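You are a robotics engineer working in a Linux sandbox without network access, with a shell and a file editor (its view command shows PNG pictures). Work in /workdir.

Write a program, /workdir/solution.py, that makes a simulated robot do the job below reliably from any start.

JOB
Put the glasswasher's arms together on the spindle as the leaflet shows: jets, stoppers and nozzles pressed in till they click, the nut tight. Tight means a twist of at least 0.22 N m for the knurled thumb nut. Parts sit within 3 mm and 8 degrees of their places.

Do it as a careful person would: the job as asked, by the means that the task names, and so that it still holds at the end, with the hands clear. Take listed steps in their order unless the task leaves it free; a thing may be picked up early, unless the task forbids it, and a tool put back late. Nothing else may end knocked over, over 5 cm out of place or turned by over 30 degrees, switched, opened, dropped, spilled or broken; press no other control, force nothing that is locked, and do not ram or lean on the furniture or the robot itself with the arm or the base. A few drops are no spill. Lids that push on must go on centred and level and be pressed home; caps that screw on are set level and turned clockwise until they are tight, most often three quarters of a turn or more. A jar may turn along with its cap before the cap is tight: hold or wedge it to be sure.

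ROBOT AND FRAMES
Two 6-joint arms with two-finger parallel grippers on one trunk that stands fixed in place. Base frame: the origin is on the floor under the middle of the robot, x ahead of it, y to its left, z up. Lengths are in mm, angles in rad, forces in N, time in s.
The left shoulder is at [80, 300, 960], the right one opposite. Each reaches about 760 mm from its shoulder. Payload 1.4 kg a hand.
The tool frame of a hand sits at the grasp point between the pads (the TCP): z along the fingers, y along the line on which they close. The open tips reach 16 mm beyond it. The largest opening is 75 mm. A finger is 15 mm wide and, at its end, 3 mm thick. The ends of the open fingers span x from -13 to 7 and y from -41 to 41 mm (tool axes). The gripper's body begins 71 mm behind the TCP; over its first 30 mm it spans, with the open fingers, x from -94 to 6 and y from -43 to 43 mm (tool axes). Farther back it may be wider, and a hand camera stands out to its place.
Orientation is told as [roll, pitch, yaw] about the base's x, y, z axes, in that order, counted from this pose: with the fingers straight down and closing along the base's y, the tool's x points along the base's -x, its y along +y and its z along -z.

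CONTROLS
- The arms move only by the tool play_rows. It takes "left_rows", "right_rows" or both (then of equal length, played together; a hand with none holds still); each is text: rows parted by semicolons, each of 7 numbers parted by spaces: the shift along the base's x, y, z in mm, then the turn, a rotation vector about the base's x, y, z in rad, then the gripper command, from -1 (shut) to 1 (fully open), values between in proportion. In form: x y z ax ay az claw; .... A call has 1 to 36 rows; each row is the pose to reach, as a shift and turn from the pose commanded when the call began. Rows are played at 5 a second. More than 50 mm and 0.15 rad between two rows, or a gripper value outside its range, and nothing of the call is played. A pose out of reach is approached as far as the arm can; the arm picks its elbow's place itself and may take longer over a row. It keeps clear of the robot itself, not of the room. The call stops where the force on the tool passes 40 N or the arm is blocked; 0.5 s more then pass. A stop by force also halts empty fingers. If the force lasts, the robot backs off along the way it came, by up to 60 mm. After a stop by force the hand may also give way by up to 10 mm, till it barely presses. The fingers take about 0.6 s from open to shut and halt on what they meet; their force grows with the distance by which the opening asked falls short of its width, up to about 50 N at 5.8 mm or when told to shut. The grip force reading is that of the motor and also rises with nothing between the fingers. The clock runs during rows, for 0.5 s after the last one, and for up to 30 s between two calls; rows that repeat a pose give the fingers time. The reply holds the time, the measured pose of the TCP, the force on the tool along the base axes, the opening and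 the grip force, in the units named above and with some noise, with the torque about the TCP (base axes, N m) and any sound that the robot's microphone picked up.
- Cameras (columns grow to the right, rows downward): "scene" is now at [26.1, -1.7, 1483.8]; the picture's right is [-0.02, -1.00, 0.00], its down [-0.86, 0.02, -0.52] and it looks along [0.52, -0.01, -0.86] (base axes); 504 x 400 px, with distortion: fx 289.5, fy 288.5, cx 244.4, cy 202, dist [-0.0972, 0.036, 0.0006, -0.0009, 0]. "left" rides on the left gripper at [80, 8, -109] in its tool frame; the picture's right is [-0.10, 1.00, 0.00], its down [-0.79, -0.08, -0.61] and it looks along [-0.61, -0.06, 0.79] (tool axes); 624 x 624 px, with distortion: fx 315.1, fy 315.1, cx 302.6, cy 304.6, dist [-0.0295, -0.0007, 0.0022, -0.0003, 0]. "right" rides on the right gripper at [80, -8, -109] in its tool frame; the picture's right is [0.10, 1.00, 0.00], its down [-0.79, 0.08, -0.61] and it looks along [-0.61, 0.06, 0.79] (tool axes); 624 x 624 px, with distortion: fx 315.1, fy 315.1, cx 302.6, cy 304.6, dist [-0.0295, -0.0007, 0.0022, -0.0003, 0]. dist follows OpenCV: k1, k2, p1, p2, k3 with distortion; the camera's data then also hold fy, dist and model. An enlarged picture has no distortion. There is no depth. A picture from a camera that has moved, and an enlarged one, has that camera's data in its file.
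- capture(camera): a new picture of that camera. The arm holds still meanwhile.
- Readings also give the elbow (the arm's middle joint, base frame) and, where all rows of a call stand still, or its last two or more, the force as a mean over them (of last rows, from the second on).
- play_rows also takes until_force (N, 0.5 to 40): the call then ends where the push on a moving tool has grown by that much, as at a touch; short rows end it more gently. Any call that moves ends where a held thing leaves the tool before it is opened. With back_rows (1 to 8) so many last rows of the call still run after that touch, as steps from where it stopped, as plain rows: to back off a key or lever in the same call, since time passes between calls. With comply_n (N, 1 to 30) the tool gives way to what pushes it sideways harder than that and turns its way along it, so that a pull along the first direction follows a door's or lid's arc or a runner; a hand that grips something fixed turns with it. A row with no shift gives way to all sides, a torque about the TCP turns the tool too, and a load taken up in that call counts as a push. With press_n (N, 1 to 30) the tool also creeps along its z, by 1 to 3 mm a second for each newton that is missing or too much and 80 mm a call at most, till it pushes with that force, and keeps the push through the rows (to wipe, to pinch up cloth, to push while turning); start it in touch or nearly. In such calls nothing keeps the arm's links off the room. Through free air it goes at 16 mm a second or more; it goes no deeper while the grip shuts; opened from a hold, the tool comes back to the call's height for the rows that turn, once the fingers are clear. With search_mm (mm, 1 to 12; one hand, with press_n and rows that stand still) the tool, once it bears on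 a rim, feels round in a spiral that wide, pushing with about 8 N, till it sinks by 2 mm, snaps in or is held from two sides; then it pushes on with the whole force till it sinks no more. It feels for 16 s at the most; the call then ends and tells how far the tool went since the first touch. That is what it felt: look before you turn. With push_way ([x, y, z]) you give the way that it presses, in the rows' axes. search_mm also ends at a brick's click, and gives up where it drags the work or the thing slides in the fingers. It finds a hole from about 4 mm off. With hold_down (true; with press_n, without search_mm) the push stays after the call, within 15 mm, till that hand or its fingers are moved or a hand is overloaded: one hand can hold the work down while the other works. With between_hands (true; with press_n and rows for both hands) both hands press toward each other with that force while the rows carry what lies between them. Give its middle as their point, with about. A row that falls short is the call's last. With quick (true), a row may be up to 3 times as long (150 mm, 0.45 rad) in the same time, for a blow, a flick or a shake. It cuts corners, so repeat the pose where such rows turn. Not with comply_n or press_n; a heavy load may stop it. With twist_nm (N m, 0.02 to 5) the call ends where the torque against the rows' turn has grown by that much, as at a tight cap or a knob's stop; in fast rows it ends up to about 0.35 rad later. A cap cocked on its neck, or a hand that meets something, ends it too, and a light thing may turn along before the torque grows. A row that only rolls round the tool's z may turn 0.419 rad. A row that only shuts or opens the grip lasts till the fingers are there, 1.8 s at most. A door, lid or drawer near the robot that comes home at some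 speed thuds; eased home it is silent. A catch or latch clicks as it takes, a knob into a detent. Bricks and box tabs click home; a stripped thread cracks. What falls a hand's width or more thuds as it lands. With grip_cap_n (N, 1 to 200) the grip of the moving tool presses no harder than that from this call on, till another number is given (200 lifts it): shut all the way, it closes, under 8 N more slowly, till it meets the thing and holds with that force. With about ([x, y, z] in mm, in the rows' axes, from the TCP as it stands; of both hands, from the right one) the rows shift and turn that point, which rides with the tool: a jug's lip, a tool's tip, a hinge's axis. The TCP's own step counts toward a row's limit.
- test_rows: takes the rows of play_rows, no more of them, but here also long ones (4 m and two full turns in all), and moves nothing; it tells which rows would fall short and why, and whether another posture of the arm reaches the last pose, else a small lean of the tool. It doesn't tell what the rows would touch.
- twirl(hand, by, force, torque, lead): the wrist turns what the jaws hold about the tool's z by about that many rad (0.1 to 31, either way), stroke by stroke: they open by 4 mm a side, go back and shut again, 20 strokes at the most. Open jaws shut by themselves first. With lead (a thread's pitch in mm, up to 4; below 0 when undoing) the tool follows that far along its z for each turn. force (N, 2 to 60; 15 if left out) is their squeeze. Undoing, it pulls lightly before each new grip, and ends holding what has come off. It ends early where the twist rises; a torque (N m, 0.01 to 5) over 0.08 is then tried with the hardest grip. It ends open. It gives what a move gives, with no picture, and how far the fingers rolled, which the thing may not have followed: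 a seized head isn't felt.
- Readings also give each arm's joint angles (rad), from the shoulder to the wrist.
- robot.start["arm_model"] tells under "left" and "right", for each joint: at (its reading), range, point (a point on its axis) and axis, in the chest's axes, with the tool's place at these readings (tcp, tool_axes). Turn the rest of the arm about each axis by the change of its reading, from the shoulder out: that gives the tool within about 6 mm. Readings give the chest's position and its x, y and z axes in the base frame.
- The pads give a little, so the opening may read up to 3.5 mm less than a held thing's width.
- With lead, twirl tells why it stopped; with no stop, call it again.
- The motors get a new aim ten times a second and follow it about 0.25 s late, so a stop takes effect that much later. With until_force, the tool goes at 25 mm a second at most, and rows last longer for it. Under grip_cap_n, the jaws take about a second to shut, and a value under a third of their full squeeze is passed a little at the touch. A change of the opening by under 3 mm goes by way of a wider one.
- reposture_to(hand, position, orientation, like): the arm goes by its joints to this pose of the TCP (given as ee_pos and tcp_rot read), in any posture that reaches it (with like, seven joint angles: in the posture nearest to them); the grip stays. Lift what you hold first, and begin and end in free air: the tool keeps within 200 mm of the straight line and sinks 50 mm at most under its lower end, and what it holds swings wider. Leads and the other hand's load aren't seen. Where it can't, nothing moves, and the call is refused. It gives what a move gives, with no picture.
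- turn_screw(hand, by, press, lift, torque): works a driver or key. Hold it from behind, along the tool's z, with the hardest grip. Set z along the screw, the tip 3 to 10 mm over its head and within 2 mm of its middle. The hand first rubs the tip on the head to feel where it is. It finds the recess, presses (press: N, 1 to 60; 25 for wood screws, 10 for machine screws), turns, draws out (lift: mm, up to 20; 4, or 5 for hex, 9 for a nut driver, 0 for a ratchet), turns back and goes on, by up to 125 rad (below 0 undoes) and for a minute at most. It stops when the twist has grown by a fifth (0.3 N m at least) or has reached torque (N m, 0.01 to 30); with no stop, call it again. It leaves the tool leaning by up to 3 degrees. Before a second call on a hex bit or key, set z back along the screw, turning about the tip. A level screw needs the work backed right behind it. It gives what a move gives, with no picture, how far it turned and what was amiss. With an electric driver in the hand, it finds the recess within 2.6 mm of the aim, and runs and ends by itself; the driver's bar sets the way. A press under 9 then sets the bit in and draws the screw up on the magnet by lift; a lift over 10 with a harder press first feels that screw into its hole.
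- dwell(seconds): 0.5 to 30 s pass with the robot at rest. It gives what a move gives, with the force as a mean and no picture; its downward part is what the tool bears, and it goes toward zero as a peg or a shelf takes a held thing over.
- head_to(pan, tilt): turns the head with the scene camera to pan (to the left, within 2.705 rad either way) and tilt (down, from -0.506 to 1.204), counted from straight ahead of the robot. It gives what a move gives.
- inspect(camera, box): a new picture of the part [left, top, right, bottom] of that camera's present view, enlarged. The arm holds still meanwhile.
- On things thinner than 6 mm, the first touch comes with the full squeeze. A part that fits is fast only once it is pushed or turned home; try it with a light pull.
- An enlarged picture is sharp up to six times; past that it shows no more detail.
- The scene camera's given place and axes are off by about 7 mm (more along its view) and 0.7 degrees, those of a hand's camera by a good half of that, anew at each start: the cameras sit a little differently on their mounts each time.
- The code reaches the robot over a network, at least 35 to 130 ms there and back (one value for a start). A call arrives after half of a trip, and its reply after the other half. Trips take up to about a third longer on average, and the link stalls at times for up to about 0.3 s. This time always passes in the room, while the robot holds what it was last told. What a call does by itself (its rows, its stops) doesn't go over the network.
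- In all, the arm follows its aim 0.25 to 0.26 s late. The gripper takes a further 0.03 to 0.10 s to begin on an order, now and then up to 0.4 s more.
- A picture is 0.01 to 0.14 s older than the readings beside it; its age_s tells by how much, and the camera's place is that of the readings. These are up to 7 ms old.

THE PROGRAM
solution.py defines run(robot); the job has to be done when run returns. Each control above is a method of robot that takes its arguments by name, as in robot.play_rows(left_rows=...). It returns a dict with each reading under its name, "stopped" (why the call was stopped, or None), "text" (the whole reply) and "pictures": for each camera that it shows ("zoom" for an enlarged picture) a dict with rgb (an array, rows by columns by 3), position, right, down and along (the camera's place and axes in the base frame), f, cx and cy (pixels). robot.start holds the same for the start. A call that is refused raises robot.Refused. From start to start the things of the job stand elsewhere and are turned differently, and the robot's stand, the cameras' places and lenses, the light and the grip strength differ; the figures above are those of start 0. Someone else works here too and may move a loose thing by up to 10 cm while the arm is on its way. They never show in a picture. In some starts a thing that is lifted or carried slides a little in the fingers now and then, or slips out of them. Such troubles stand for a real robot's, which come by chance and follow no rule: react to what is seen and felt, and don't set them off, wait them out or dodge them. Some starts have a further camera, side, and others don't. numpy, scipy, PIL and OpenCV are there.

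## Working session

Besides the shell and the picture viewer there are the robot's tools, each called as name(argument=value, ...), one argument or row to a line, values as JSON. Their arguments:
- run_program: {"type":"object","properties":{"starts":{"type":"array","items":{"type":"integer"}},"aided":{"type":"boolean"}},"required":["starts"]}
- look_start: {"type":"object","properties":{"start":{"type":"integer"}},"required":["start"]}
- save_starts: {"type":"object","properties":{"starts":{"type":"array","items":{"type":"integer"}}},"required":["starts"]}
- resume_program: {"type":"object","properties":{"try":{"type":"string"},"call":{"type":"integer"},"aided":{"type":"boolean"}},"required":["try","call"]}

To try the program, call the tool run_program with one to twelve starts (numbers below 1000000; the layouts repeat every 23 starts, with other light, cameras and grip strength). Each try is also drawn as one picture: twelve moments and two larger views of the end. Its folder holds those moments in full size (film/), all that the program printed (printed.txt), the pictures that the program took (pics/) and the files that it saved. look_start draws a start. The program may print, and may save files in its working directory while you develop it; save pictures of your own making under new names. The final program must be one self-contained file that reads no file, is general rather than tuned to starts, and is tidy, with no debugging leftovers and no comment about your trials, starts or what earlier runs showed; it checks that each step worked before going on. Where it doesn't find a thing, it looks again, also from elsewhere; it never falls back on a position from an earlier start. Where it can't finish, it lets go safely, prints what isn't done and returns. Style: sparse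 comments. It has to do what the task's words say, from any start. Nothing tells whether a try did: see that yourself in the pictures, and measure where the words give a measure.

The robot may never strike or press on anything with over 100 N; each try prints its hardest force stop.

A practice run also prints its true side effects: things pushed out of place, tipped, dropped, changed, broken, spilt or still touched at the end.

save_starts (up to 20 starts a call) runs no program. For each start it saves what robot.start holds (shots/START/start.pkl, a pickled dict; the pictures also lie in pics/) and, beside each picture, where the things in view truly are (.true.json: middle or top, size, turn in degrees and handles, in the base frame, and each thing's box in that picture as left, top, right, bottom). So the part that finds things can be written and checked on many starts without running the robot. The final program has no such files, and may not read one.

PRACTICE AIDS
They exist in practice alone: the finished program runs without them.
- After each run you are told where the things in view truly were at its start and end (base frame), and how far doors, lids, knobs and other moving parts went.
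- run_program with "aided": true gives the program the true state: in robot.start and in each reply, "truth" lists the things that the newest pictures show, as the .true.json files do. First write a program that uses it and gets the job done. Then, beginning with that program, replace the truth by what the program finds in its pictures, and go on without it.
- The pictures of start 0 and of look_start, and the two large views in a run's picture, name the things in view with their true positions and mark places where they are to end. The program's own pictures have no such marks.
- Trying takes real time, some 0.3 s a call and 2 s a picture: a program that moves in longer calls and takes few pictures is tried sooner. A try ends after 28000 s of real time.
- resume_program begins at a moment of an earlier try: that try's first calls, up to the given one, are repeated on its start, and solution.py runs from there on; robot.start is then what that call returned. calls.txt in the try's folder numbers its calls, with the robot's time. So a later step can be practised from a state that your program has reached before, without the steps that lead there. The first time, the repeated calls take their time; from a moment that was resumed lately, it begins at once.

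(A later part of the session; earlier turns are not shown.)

```bash
cd /workdir; ls; ls -la src dev; wc -l src/*
```

```text
dev
pics
runs
shots
solution.py
src
start0
dev:
total 29760
drwxr-xr-x 3 agent agent     4096 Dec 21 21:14 .
drwxr-xr-x 8 agent agent     4096 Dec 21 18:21 ..
drwxr-xr-x 2 agent agent     4096 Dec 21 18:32 __pycache__
-rw-r--r-- 1 agent agent     2712 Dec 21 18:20 ard.py
-rw-r--r-- 1 agent agent     1996 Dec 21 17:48 base.py
-rw-r--r-- 1 agent agent 30399292 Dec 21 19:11 c0.pkl
-rw-r--r-- 1 agent agent      503 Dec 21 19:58 dbg.py
-rw-r--r-- 1 agent agent     2237 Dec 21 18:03 fit.py
-rw-r--r-- 1 agent agent     3450 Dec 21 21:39 harness.py
-rw-r--r-- 1 agent agent     1270 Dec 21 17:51 kin.py
-rw-r--r-- 1 agent agent     1839 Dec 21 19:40 lib.py
-rw-r--r-- 1 agent agent     2970 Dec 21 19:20 measure.py
-rw-r--r-- 1 agent agent      729 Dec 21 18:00 mont.py
-rw-r--r-- 1 agent agent      301 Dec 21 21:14 pick.py
-rw-r--r-- 1 agent agent     6997 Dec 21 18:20 sfm.py
-rw-r--r-- 1 agent agent     1802 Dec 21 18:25 t_cal.py
-rw-r--r-- 1 agent agent     1705 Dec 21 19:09 t_cal2.py
-rw-r--r-- 1 agent agent     1988 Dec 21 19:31 t_find.py

src:
total 136
drwxr-xr-x 2 agent agent  4096 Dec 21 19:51 .
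drwxr-xr-x 8 agent agent  4096 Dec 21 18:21 ..
-rw-r--r-- 1 agent agent  5226 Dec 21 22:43 a_geometry.py
-rw-r--r-- 1 agent agent  6663 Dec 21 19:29 b_kinematics.py
-rw-r--r-- 1 agent agent  3683 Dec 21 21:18 c_shapes.py
-rw-r--r-- 1 agent agent  5798 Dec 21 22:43 d_models.py
-rw-r--r-- 1 agent agent  9421 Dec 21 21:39 e_edges.py
-rw-r--r-- 1 agent agent  9420 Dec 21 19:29 f_calibration.py
-rw-r--r-- 1 agent agent 10072 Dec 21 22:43 g_arm.py
-rw-r--r-- 1 agent agent  3651 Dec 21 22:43 h_scene.py
-rw-r--r-- 1 agent agent  8818 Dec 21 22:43 i_finding.py
-rw-r--r-- 1 agent agent  5783 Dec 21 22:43 j_hand.py
-rw-r--r-- 1 agent agent 16922 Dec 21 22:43 k_plans.py
-rw-r--r-- 1 agent agent  6153 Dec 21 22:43 l_watch.py
-rw-r--r-- 1 agent agent  9344 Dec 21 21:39 m_handling.py
   172 src/a_geometry.py
   136 src/b_kinematics.py
    75 src/c_shapes.py
   107 src/d_models.py
   176 src/e_edges.py
   170 src/f_calibration.py
   201 src/g_arm.py
    84 src/h_scene.py
   167 src/i_finding.py
   123 src/j_hand.py
   320 src/k_plans.py
   126 src/l_watch.py
   171 src/m_handling.py
  2028 total
```

```bash
cd /workdir; cat src/a_*.py src/b_*.py src/c_*.py src/d_*.py
```

```text
"""Assembles the glasswasher's wash and rinse arms on their spindle.

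The hand cameras survey the table and calibrate both arms. Each part is then
measured closely, gripped, measured again in the hand, fitted and checked.
Lengths are in mm and angles in rad.
"""
from copy import copy
from functools import cached_property, lru_cache
from itertools import islice, product

import cv2
import numpy as np
from scipy import ndimage, sparse
from scipy.sparse.csgraph import connected_components
from scipy.spatial import ConvexHull
from scipy.spatial.transform import Rotation

DEG = np.pi / 180
UP = np.array([0., 0., 1.])
TOOL_DOWN = np.diag([-1., 1., -1.])
TABLE = 740.  # the calibration shifts the frame until the table top lies here
SIDES = {"right": -1, "left": 1}
JOINTS = [0, 1, 3, 4, 5, 6]


class Trouble(Exception):
    """A step did not work out."""


class Missing(Trouble):
    """A thing is not where it was thought to be."""


def vec(*values):
    return np.array(values, float)


def norm(v):
    return np.linalg.norm(v, axis=-1)


def unit(v):
    return v / np.maximum(norm(v), 1e-12)[..., None]


def wrap(angle, period=2 * np.pi):
    return (angle + period / 2) % period - period / 2


def skew(v):
    x, y, z = np.moveaxis(np.asarray(v, float), -1, 0)
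    o = 0 * x
    return np.stack([o, -z, y, z, o, -x, -y, x, o], -1).reshape(x.shape + (3, 3))


def turn(v):
    return cv2.Rodrigues(np.asarray(v, float))[0]


def turn_of(matrix):
    return Rotation.from_matrix(matrix).as_rotvec()


def nearest_rotation(matrix):
    u, _, vt = np.linalg.svd(matrix)
    return u @ vt


def frame(rotation=None, position=(0, 0, 0)):
    pose = np.eye(4)
    if rotation is not None:
        pose[:3, :3] = rotation
    pose[:3, 3] = position
    return pose


def level(position, yaw=0.):
    return frame(turn(yaw * UP), position)


def yaw_of(pose):
    return np.arctan2(pose[1, 0], pose[0, 0])


def inverse(pose):
    return frame(pose[:3, :3].T, -pose[:3, 3] @ pose[:3, :3])


def apply(pose, points):
    return np.asarray(points, float) @ pose[:3, :3].T + pose[:3, 3]


def moved(pose, shift=(0, 0, 0), rotation=(0, 0, 0)):
    return frame(turn(rotation) @ pose[:3, :3], pose[:3, 3] + shift)


def gap(pose, origin):
    """Shift and rotation vector that lead from origin to pose."""
    return np.r_[pose[:3, 3] - origin[:3, 3], turn_of(pose[:3, :3] @ origin[:3, :3].T)]


def tool_axes(heading, lean):
    """Fingers close level; with lean > 0 they point forward along the heading."""
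    return turn(heading * UP) @ turn([0, -lean, 0]) @ TOOL_DOWN


def tip_onto(a, b):
    """Smallest rotation that takes direction a to b."""
    axis = np.cross(a, b)
    if norm(axis) < 1e-9:
        return np.eye(3) if a @ b > 0 else turn(np.pi * unit(np.cross(a, [.6, .8, .1])))
    return turn(unit(axis) * np.arctan2(norm(axis), a @ b))


def tilt_of(pose):
    return np.arccos(np.clip(pose[2, 2], -1, 1))


class Picture:
    """A hand camera's picture; pose is the best estimate of the camera's true pose."""

    blocked = None  # a mask of the pixels whose edges are to be ignored

    def __init__(self, data, side, joints, play, opening):
        self.rgb = np.asarray(data["rgb"], np.uint8)
        self.side, self.joints, self.play, self.opening = side, joints, play, opening
        self.f = data["f"]
        self.matrix = np.array([[self.f, 0, data["cx"]], [0, data.get("fy", self.f), data["cy"]], [0, 0, 1.]])
        self.dist = np.array(data.get("dist", np.zeros(5)), float)
        axes = nearest_rotation(np.c_[data["right"], data["down"], data["along"]])
        self.read = frame(axes, data["position"])
        self.pose = self.read.copy()
        self.tool = None
        self.size = vec(self.rgb.shape[1], self.rgb.shape[0])

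    @property
    def eye(self):
        return self.pose[:3, 3]

    def local(self, points):
        return (np.asarray(points, float) - self.eye) @ self.pose[:3, :3]

    def project(self, points):
        p = self.local(points)
        depth = np.maximum(p[..., 2], 1.)
        x, y = np.clip(p[..., 0] / depth, -2, 2), np.clip(p[..., 1] / depth, -2, 2)
        if self.dist.any():
            k1, k2, p1, p2, k3 = self.dist
            r2 = x * x + y * y
            s = 1 + r2 * (k1 + r2 * (k2 + r2 * k3))
            x, y = (x * s + 2 * p1 * x * y + p2 * (r2 + 2 * x * x),
                    y * s + 2 * p2 * x * y + p1 * (r2 + 2 * y * y))
        k = self.matrix
        return np.stack([x * k[0, 0] + k[0, 2], y * k[1, 1] + k[1, 2]], -1)

    def normalise(self, pixels):
        pixels = np.asarray(pixels, float).reshape(-1, 1, 2)
        return cv2.undistortPoints(pixels, self.matrix, self.dist).reshape(-1, 2)

    def rays(self, pixels):
        xy = self.normalise(pixels)
        return unit(np.c_[xy, np.ones(len(xy))]) @ self.pose[:3, :3].T

    def shows(self, pixels, margin=2):
        return ((pixels >= margin) & (pixels <= self.size - 1 - margin)).all(-1)


def sample(image, pixels):
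    pixels = np.asarray(pixels, np.float32)
    flat = pixels.reshape(-1, pixels.shape[-2], 2)
    values = cv2.remap(image, flat, None, cv2.INTER_LINEAR, borderMode=cv2.BORDER_REPLICATE)
    return values.reshape(pixels.shape[:-1] + image.shape[2:])


class Chain:
    """An arm's kinematics as the motors tell it, and a fitted model of the true arm."""

    HOME = vec(0, 0, np.pi / 2, np.pi / 2, np.pi / 2, 0)
    # Errors: a shift and turn before each joint, the camera's mount, sag, and each joint's play.
    MEAN = np.r_[0, 0, 0, 0, -.85 * DEG, 0, 0, 0, 0, 0, .3 * DEG, 0, np.zeros(30),
                 vec(.03, .01, .48, .9) * DEG, vec(-.17, -.05, -.01, -.05, -.09, -.08) * DEG]
    SPREAD = np.r_[(np.array([[10, 5, 3, .15, .45, .35], [.4, .3, .5, .1, .45, .1], [.4, .3, .5, .1, .4, .1],
                              [.6, .3, .4, .1, 2.6, .1], [.3, .3, .4, 1.5, .1, .1], [.3, .3, .5, .5, .1, 2.9],
                              [2.8, 2.8, 2.6, .3, .3, .3]]) * [1, 1, 1, DEG, DEG, DEG]).ravel(),
                   vec(.02, .02, .15, .25) * DEG, np.full(6, .03 * DEG)]

    def __init__(self, model, chest):
        self.at = np.array(model["at"])[JOINTS]
        self.limits = np.array(model["range"])[JOINTS]
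        self.points = np.array(model["point"])[JOINTS] + chest
        self.axes = unit(np.array(model["axis"])[JOINTS])
        self.tool = frame(nearest_rotation(np.array(model["tool_axes"]).T), np.array(model["tcp"]) + chest)
        self.tool, self.axes, self.points = self.walk(self.HOME)[:3]
        self.at = self.HOME
        self.shoulder = self.points[0]
        self.errors = self.MEAN.copy()
        self.grip = np.eye(4)  # the fingers' true frame within the flange's tool frame

    def walk(self, q, links=None):
        rotation, shift = np.eye(3), np.zeros(3)
        axes, points, frames = [], [], []
        for j in range(6):
            p = self.points[j]
            frames.append(rotation)
            if links is not None:
                step = turn(links[j, 3:])
                shift = shift + rotation @ (links[j, :3] + p - step @ p)
                rotation = rotation @ step
            axes.append(rotation @ self.axes[j])
            points.append(rotation @ p + shift)
            step = turn(self.axes[j] * (q[j] - self.at[j]))
            shift = shift + rotation @ (p - step @ p)
            rotation = rotation @ step
        return frame(rotation, shift) @ self.tool, np.array(axes), np.array(points), frames

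    def forward(self, q):
        return self.walk(q)[0]

    def weight_moments(self, q):
        tool, axes, p, _ = self.walk(q)
        masses = [(1, 1.4, (p[1] + p[2]) / 2), (2, 1.1, (p[2] + p[3]) / 2), (4, .8, (p[3] + p[5]) / 2),
                  (5, .9, apply(tool, [-44, 0, -110]))]
        moments = np.zeros(6)
        for last, mass, centre in masses:
            lever = centre - p[:last + 1]
            moments[:last + 1] += mass * 9.81e-3 * (axes[:last + 1, 1] * lever[:, 0] - axes[:last + 1, 0] * lever[:, 1])
        return moments[1:5]

    def true_walk(self, q, play):
        bent = q + self.errors[46:] * play
        bent[1:5] += self.errors[42:46] * self.weight_moments(q)
        return self.walk(bent, self.errors[:36].reshape(6, 6))

    def true_tool(self, q, play=0.):
        return self.true_walk(q, play)[0] @ self.grip

    def true_camera(self, picture):
        """The camera's true pose and its derivatives by the errors."""
        q = picture.joints
        tool, axes, points, frames = self.true_walk(q, picture.play)
        mount = inverse(self.forward(q)) @ picture.read
        pose = tool @ moved(mount, self.errors[36:39], self.errors[39:42])
        blocks = []
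        for axes_j, origin in zip(frames + [tool[:3, :3]], [*points, pose[:3, 3]]):
            blocks.append(np.block([[axes_j, skew(origin - pose[:3, 3]) @ axes_j], [np.zeros((3, 3)), axes_j]]))
        by_joint = np.c_[np.cross(axes, pose[:3, 3] - points), axes].T
        blocks += [by_joint[:, 1:5] * self.weight_moments(q), by_joint * picture.play]
        return pose, np.hstack(blocks)

    def place(self, picture):
        picture.pose = self.true_camera(picture)[0]
        picture.tool = self.true_tool(picture.joints, picture.play)

    def rebase(self, change):
        """Carries the whole true arm along with a change of the world's frame."""
        pivot = self.points[0]
        self.errors[:3] = apply(change, pivot + self.errors[:3]) - pivot
        self.errors[3:6] = turn_of(change[:3, :3] @ turn(self.errors[3:6]))

    def angles(self, pose):
        """Closed-form angles of the elbow-up posture for an ideal arm, or None."""
        p = self.points
        offset = apply(inverse(self.tool), [p[5, 0], p[5, 1], p[4, 2]])
        wrist = apply(pose, offset) - self.shoulder
        bearing = np.arctan2(wrist[1], wrist[0])
        axes = turn(-bearing * UP) @ pose[:3, :3]
        pitch = np.arctan2(axes[0, 2], -axes[2, 2])
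        drop = p[3, 2] - p[4, 2]
        u = norm(wrist[:2]) - drop * np.sin(pitch) - (p[1, 0] - p[0, 0])
        v = wrist[2] + drop * np.cos(pitch) - (p[1, 2] - p[0, 2])
        upper, fore = norm(p[2] - p[1]), norm(p[3] - p[2])
        bend = (u * u + v * v - upper ** 2 - fore ** 2) / (2 * upper * fore)
        if abs(bend) > 1.06:
            return None
        bend = np.arccos(np.clip(bend, -1, 1))
        shoulder = np.arctan2(u, v) - np.arctan2(fore * np.sin(bend), upper + fore * np.cos(bend))
        elbow = bend + np.arcsin((p[3, 2] - p[2, 2]) / fore)
        across = np.arcsin(np.clip(axes[1, 2], -1, 1))
        rest = turn([-across, 0, 0]) @ turn([0, pitch, 0]) @ axes
        signs = np.sign(self.axes.sum(1))
        return vec(bearing * signs[0], shoulder, elbow, np.pi - pitch - shoulder - elbow,
                   np.pi / 2 + across * signs[4], np.arctan2(-rest[0, 1], rest[1, 1]) * signs[5])

    def solve(self, pose, forward=None):
        """Angles at which the given forward map, by default the motors' own, yields the pose."""
        forward = forward or self.forward
        aim = pose
        for _ in range(8):
            q = self.angles(aim)
            if q is None:
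                return None
            miss = inverse(forward(q)) @ pose
            if norm(miss[:3, 3]) < .03 and np.trace(miss) > 4 - 1e-7:
                return q
            aim = aim @ miss
        return q if norm(miss[:3, 3]) < .5 else None

    def room(self, q):
        """Least distance of any joint from its end or from the stretched elbow."""
        return min((q - self.limits[:, 0]).min(), (self.limits[:, 1] - q).min(), q[2] - .45)

    def reach(self, pose, margin=.04):
        """Motor angles that bring the true tool to the pose, or None."""
        q = self.angles(pose)
        if q is None or self.room(q) < -.3:
            return None
        q = self.solve(pose, self.true_tool)
        return q if q is not None and self.room(q) >= margin else None


class Solid:
    """A convex piece of a thing, with the circles on it that show as edges."""

    def __init__(self, points, colour, rims=()):
        self.points, self.colour, self.rims, self.fine_rims = np.asarray(points, float), colour, list(rims), []
        self.planes = np.unique(ConvexHull(self.points).equations.round(5), axis=0)
        self.low, self.high = self.points.min(0), self.points.max(0)
        self.centre = (self.low + self.high) / 2
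        self.radius = norm(self.points - self.centre).max()
        self.round = False

    def crossing(self, eye, points):
        """Where each ray from the eye enters the solid (1 at the point itself); inf for a miss."""
        rays = points - eye
        entry = np.full(len(points), np.inf)
        reach = rays @ (self.centre - eye)
        near = (norm(self.centre - eye) ** 2 - self.radius ** 2) * (rays * rays).sum(1) < reach * reach
        if near.any():
            slope = rays[near] @ self.planes[:, :3].T
            t = -(self.planes[:, :3] @ eye + self.planes[:, 3]) / np.where(np.abs(slope) < 1e-9, 1e-9, slope)
            first, last = np.where(slope < 0, t, -np.inf).max(1), np.where(slope >= 0, t, np.inf).min(1)
            entry[near] = np.where((first < last) & (last > 0), first, np.inf)
        return entry

    def distance(self, points):
        """Each point's distance from the box or upright cylinder round the solid; negative inside."""
        off, half = points - self.centre, (self.high - self.low) / 2
        if self.round:
            off, half = np.c_[np.hypot(off[:, 0], off[:, 1]), off[:, 2]], half[1:]
        beyond = np.abs(off) - half
        return norm(np.maximum(beyond, 0)) + np.minimum(beyond.max(1), 0)

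    def skin(self, spacing):
        """Points all over the surface."""
        points = []
        for a, b, c in self.points[ConvexHull(self.points).simplices]:
            count = int(max(norm(a - b), norm(b - c), norm(c - a)) / spacing * 1.5) + 1
            u, v = np.array([(i, j) for i in range(count + 1) for j in range(count + 1 - i)]).T / count
            points.append(a + u[:, None] * (b - a) + v[:, None] * (c - a))
        points = np.vstack(points)
        points = points[np.argsort(-norm(points - self.centre))]
        return points[np.unique(np.floor(points / spacing), axis=0, return_index=True)[1]]


def circle(radius, z, x=0., y=0., count=40):
    angles = np.arange(count) * 2 * np.pi / count
    return np.c_[x + radius * np.cos(angles), y + radius * np.sin(angles), np.full(count, z)]


def lathe(profile, colour, x=0., y=0., rims=()):
    """A solid of revolution from (radius, height) pairs; rims are such pairs too."""
    solid = Solid(np.vstack([circle(r, z, x, y) for r, z in profile]), colour, [(r, z, x, y) for r, z in rims])
    solid.round = True
    return solid


def disc(radius, low, high, colour, x=0., bore=None, chamfer=1.4, bevel=.6):
    profile = [(radius - bevel, low), (radius, low + bevel), (radius, high - bevel), (radius - bevel, high)]
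    solid = lathe(profile, colour, x, rims=[(bore, high - chamfer)] if bore else [])
    if bore:
        solid.fine_rims = [(bore + chamfer, high, x, 0), (radius - bevel / 2, high - bevel / 2, x, 0)]
    return solid


def box(xs, ys, zs, colour):
    return Solid([(x, y, z) for x in xs for y in ys for z in zs], colour)


def bar(corners, low, high, bevel, colour):
    """A prism with bevelled edges; corners outline a quarter of it."""
    levels = [(low, bevel), (low + bevel, 0), (high - bevel, 0), (high, bevel)]
    return Solid([((x - cut) * i, (y - cut) * j, z) for x, y in corners for i in (-1, 1) for j in (-1, 1)
                  for z, cut in levels], colour)


@lru_cache(64)
def gripper_at(opening):
    waist = [(6, 0, -10.5), (6, 8.1, -10.5), (-24, 0, -10.5), (-32, 5.5, -10.5)]
    tip = [(6, 0, 16), (6, 2.8, 16.4), (-5.3, 0, 16), (-9, 2.8, 15.5), (-18, 0, 1), *waist]
    blade = [(6, 0, -52), (6, 25, -52), (-50, 0, -52), (-94, 22, -52), (-62, 12, -32), *waist]
    root = [(x, y, z) for x in (-94, 6) for y in (3, 26) for z in (-50, -69)]
    solids = [Solid((np.array(piece) + [0, opening / 2, 0]) * [1, side, 1], "black")
              for piece in (tip, blade, root) for side in (-1, 1)]
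    camera = box((-12, 12), (-20, 20), (-12, 12), None).points @ turn([0, 37.7 * DEG, 0]) + [87, 0, -118.5]
    return solids + [box((-94, 7), (-43, 43), (-61, -88), None), box((-94, -70), (-43, 43), (-88, -110), None),
                     lathe([(30, -88), (30, -185)], None, x=-44), box((-20, 85), (-12, 12), (-116, -129), None),
                     Solid(camera, None)]


def gripper(opening):
    """The gripper's pieces in the tool frame: fingertips, blades, roots, body, and last the camera."""
    return gripper_at(round(opening * 5) / 5)


@lru_cache(1)
def gripper_skin():
    """Points on the shut gripper, the way each moves as it opens, and the berth each is given."""
    pieces = zip(gripper(0), [2.5] * 2 + [7] * 2 + [11] * 7, [-1, 1] * 3 + [0] * 5)
    skins = [(solid.skin(spacing), way) for solid, spacing, way in pieces]
    points = np.vstack([skin for skin, _ in skins])
    ways = np.concatenate([np.full(len(skin), way) for skin, way in skins])
    return points, ways[:, None] * vec(0, .5, 0), np.clip((4 - points[:, 2]) / 15, 0, 4)


class Kind:
    """A kind of thing. Its frame stands on its foot; a long thing lies along x."""

    def __init__(self, name, colour, solids, count=1, waist=None, stem=0., sockets=(), weight=0.):
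        self.name, self.colour, self.solids, self.count, self.weight = name, colour, solids, count, weight
        self.waist, self.stem, self.sockets = waist, stem, sockets  # waist: the heights fit to be gripped
        points = np.vstack([solid.points for solid in solids])
        self.height, self.radius = points[:, 2].max(), norm(points[:, :2]).max()
        self.centre, self.half = (points.max(0) + points.min(0)) / 2, np.ptp(points, axis=0) / 2
        self.round = self.radius < 20

    @cached_property
    def skin(self):
        return np.vstack([solid.skin(4 if self.round else 7) for solid in self.solids])


def plug(name, colour, count, stem, shoulder, profile):
    peg = lathe([(stem - .7, 0), (stem, .7), (stem, shoulder + .4)], colour)
    body = lathe([(profile[0][0] - .6, shoulder), (profile[0][0], shoulder + .6), *profile], colour)
    return Kind(name, colour, [peg, body], count, (shoulder + .6, profile[0][1]), shoulder)


def wash_arm():
    sockets = [(side * x, 26.) for x in (50, 83, 116, 149) for side in (-1, 1)]
    rings = [disc(11.2, 17.4, z, "grey", x, 6.7) if abs(x) > 140 else disc(9.4, 17.4, z, "grey", x, 4.95)
             for x, z in sockets]
    return Kind("wash arm", "grey", [bar([(139, 17), (167, 12)], 0, 18, 1.2, "grey"),
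                                     disc(22, 0, 22, "grey", bore=6.6), *rings],
                waist=(1, 17), sockets=sockets, weight=1.2)


def rinse_arm():
    sockets = [(side * x, 23.) for x in (60.5, 116) for side in (-1, 1)]
    rings = [disc(7, 15.4, z, "", x, 4) for x, z in sockets]
    return Kind("rinse arm", "grey", [bar([(135, 6.7)], 2, 16, 1, ""), disc(17, 0, 18, "", bore=6.7), *rings],
                waist=(3, 15), sockets=sockets, weight=1.8)


def stand():
    solids = [bar([(30, 150)], 0, 5, 1.5, "grey"), bar([(115, 30)], 0, 5, 1.5, "grey"), disc(22, 4, 19.5, ""),
              lathe([(6, 19), (6, 110.5)], ""), lathe([(4.95, 110), (4.95, 128), (3.8, 130)], "")]
    for order, at, half, seat in (([1, 0, 2], 133, 22.7, 30.5), ([0, 1, 2], 88, 12.75, 85.8)):
        horn = [(half, seat), (half - 4.8, seat), (half - 4.8, seat + 5.5), (half - 1.5, seat + 11), (half, seat + 11)]
        block = [(y, z) for y in (-half, half) for z in (5, seat)]
        for outline in (block, horn, [(-y, z) for y, z in horn]):
            solids += [Solid(np.array([(side * at + x, y, z) for x in (-4.8, 4.8) for y, z in outline])[:, order], "black")
                       for side in (-1, 1)]
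    bolts = [lathe([(5, 4), (5, 8)], None, x, y) for x, y in ((55, 0), (-55, 0), (0, 70), (0, -70))]
    return Kind("stand", "grey", solids + bolts)


BLUE = plug("blue jet", "blue", 4, 4.7, 6.6, [(8, 17), (5, 21.1)])
YELLOW = plug("yellow jet", "yellow", 2, 4.7, 6.6, [(8, 17), (5, 21.1)])
NOZZLE = plug("nozzle", "red", 4, 3.65, 6, [(7, 16.2), (3.6, 21)])
STOPPER = plug("stopper", "black", 2, 6.45, 7, [(10.45, 17.2), (9, 18.8)])
BUSH = Kind("bush", "white", [disc(16, 0, 12, "white", bore=6.5)], 2, (.6, 11.4))
SLEEVE = Kind("sleeve", "green", [disc(12.5, 0, 30, "green", bore=6.5)], 1, (.6, 29.4))
NUT = Kind("nut", "grey", [disc(17.8, 4.3, 18, "", bore=5.1, chamfer=.8, bevel=.8), lathe([(12, 0), (12, 4.5)], None)],
           1, (5, 17.4), weight=1.3)
WASH, RINSE, STAND = wash_arm(), rinse_arm(), stand()
RACK = Kind("rack", "white", [box((-80, 80), (-100, 100), (1.5, 20), "grey")])
LEAFLET = Kind("leaflet", "white", [box((0, 4), (-212, 212), (0, 300), "grey")])
LEAFLET_LEAN = frame(turn([0, 30 * DEG, 0]))
PLATFORM = Kind("platform", None, [box((-300, 175), (-440, 440), (0, 865), None)])
SPINDLE_TOP = 130.
FIXTURES = [STAND, RACK, LEAFLET]
PARTS = [WASH, RINSE, BLUE, YELLOW, NOZZLE, SLEEVE, BUSH, NUT, STOPPER]


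def flipped(kind, pose):
    return pose @ frame(turn([np.pi, 0, 0]), kind.height * UP)


def lying_at(kind, place, yaw):
    """A round part on its side, its top toward the yaw."""
    return level(place + kind.radius * UP, yaw) @ frame(turn([0, np.pi / 2, 0]), [-kind.height / 2, 0, 0])
```

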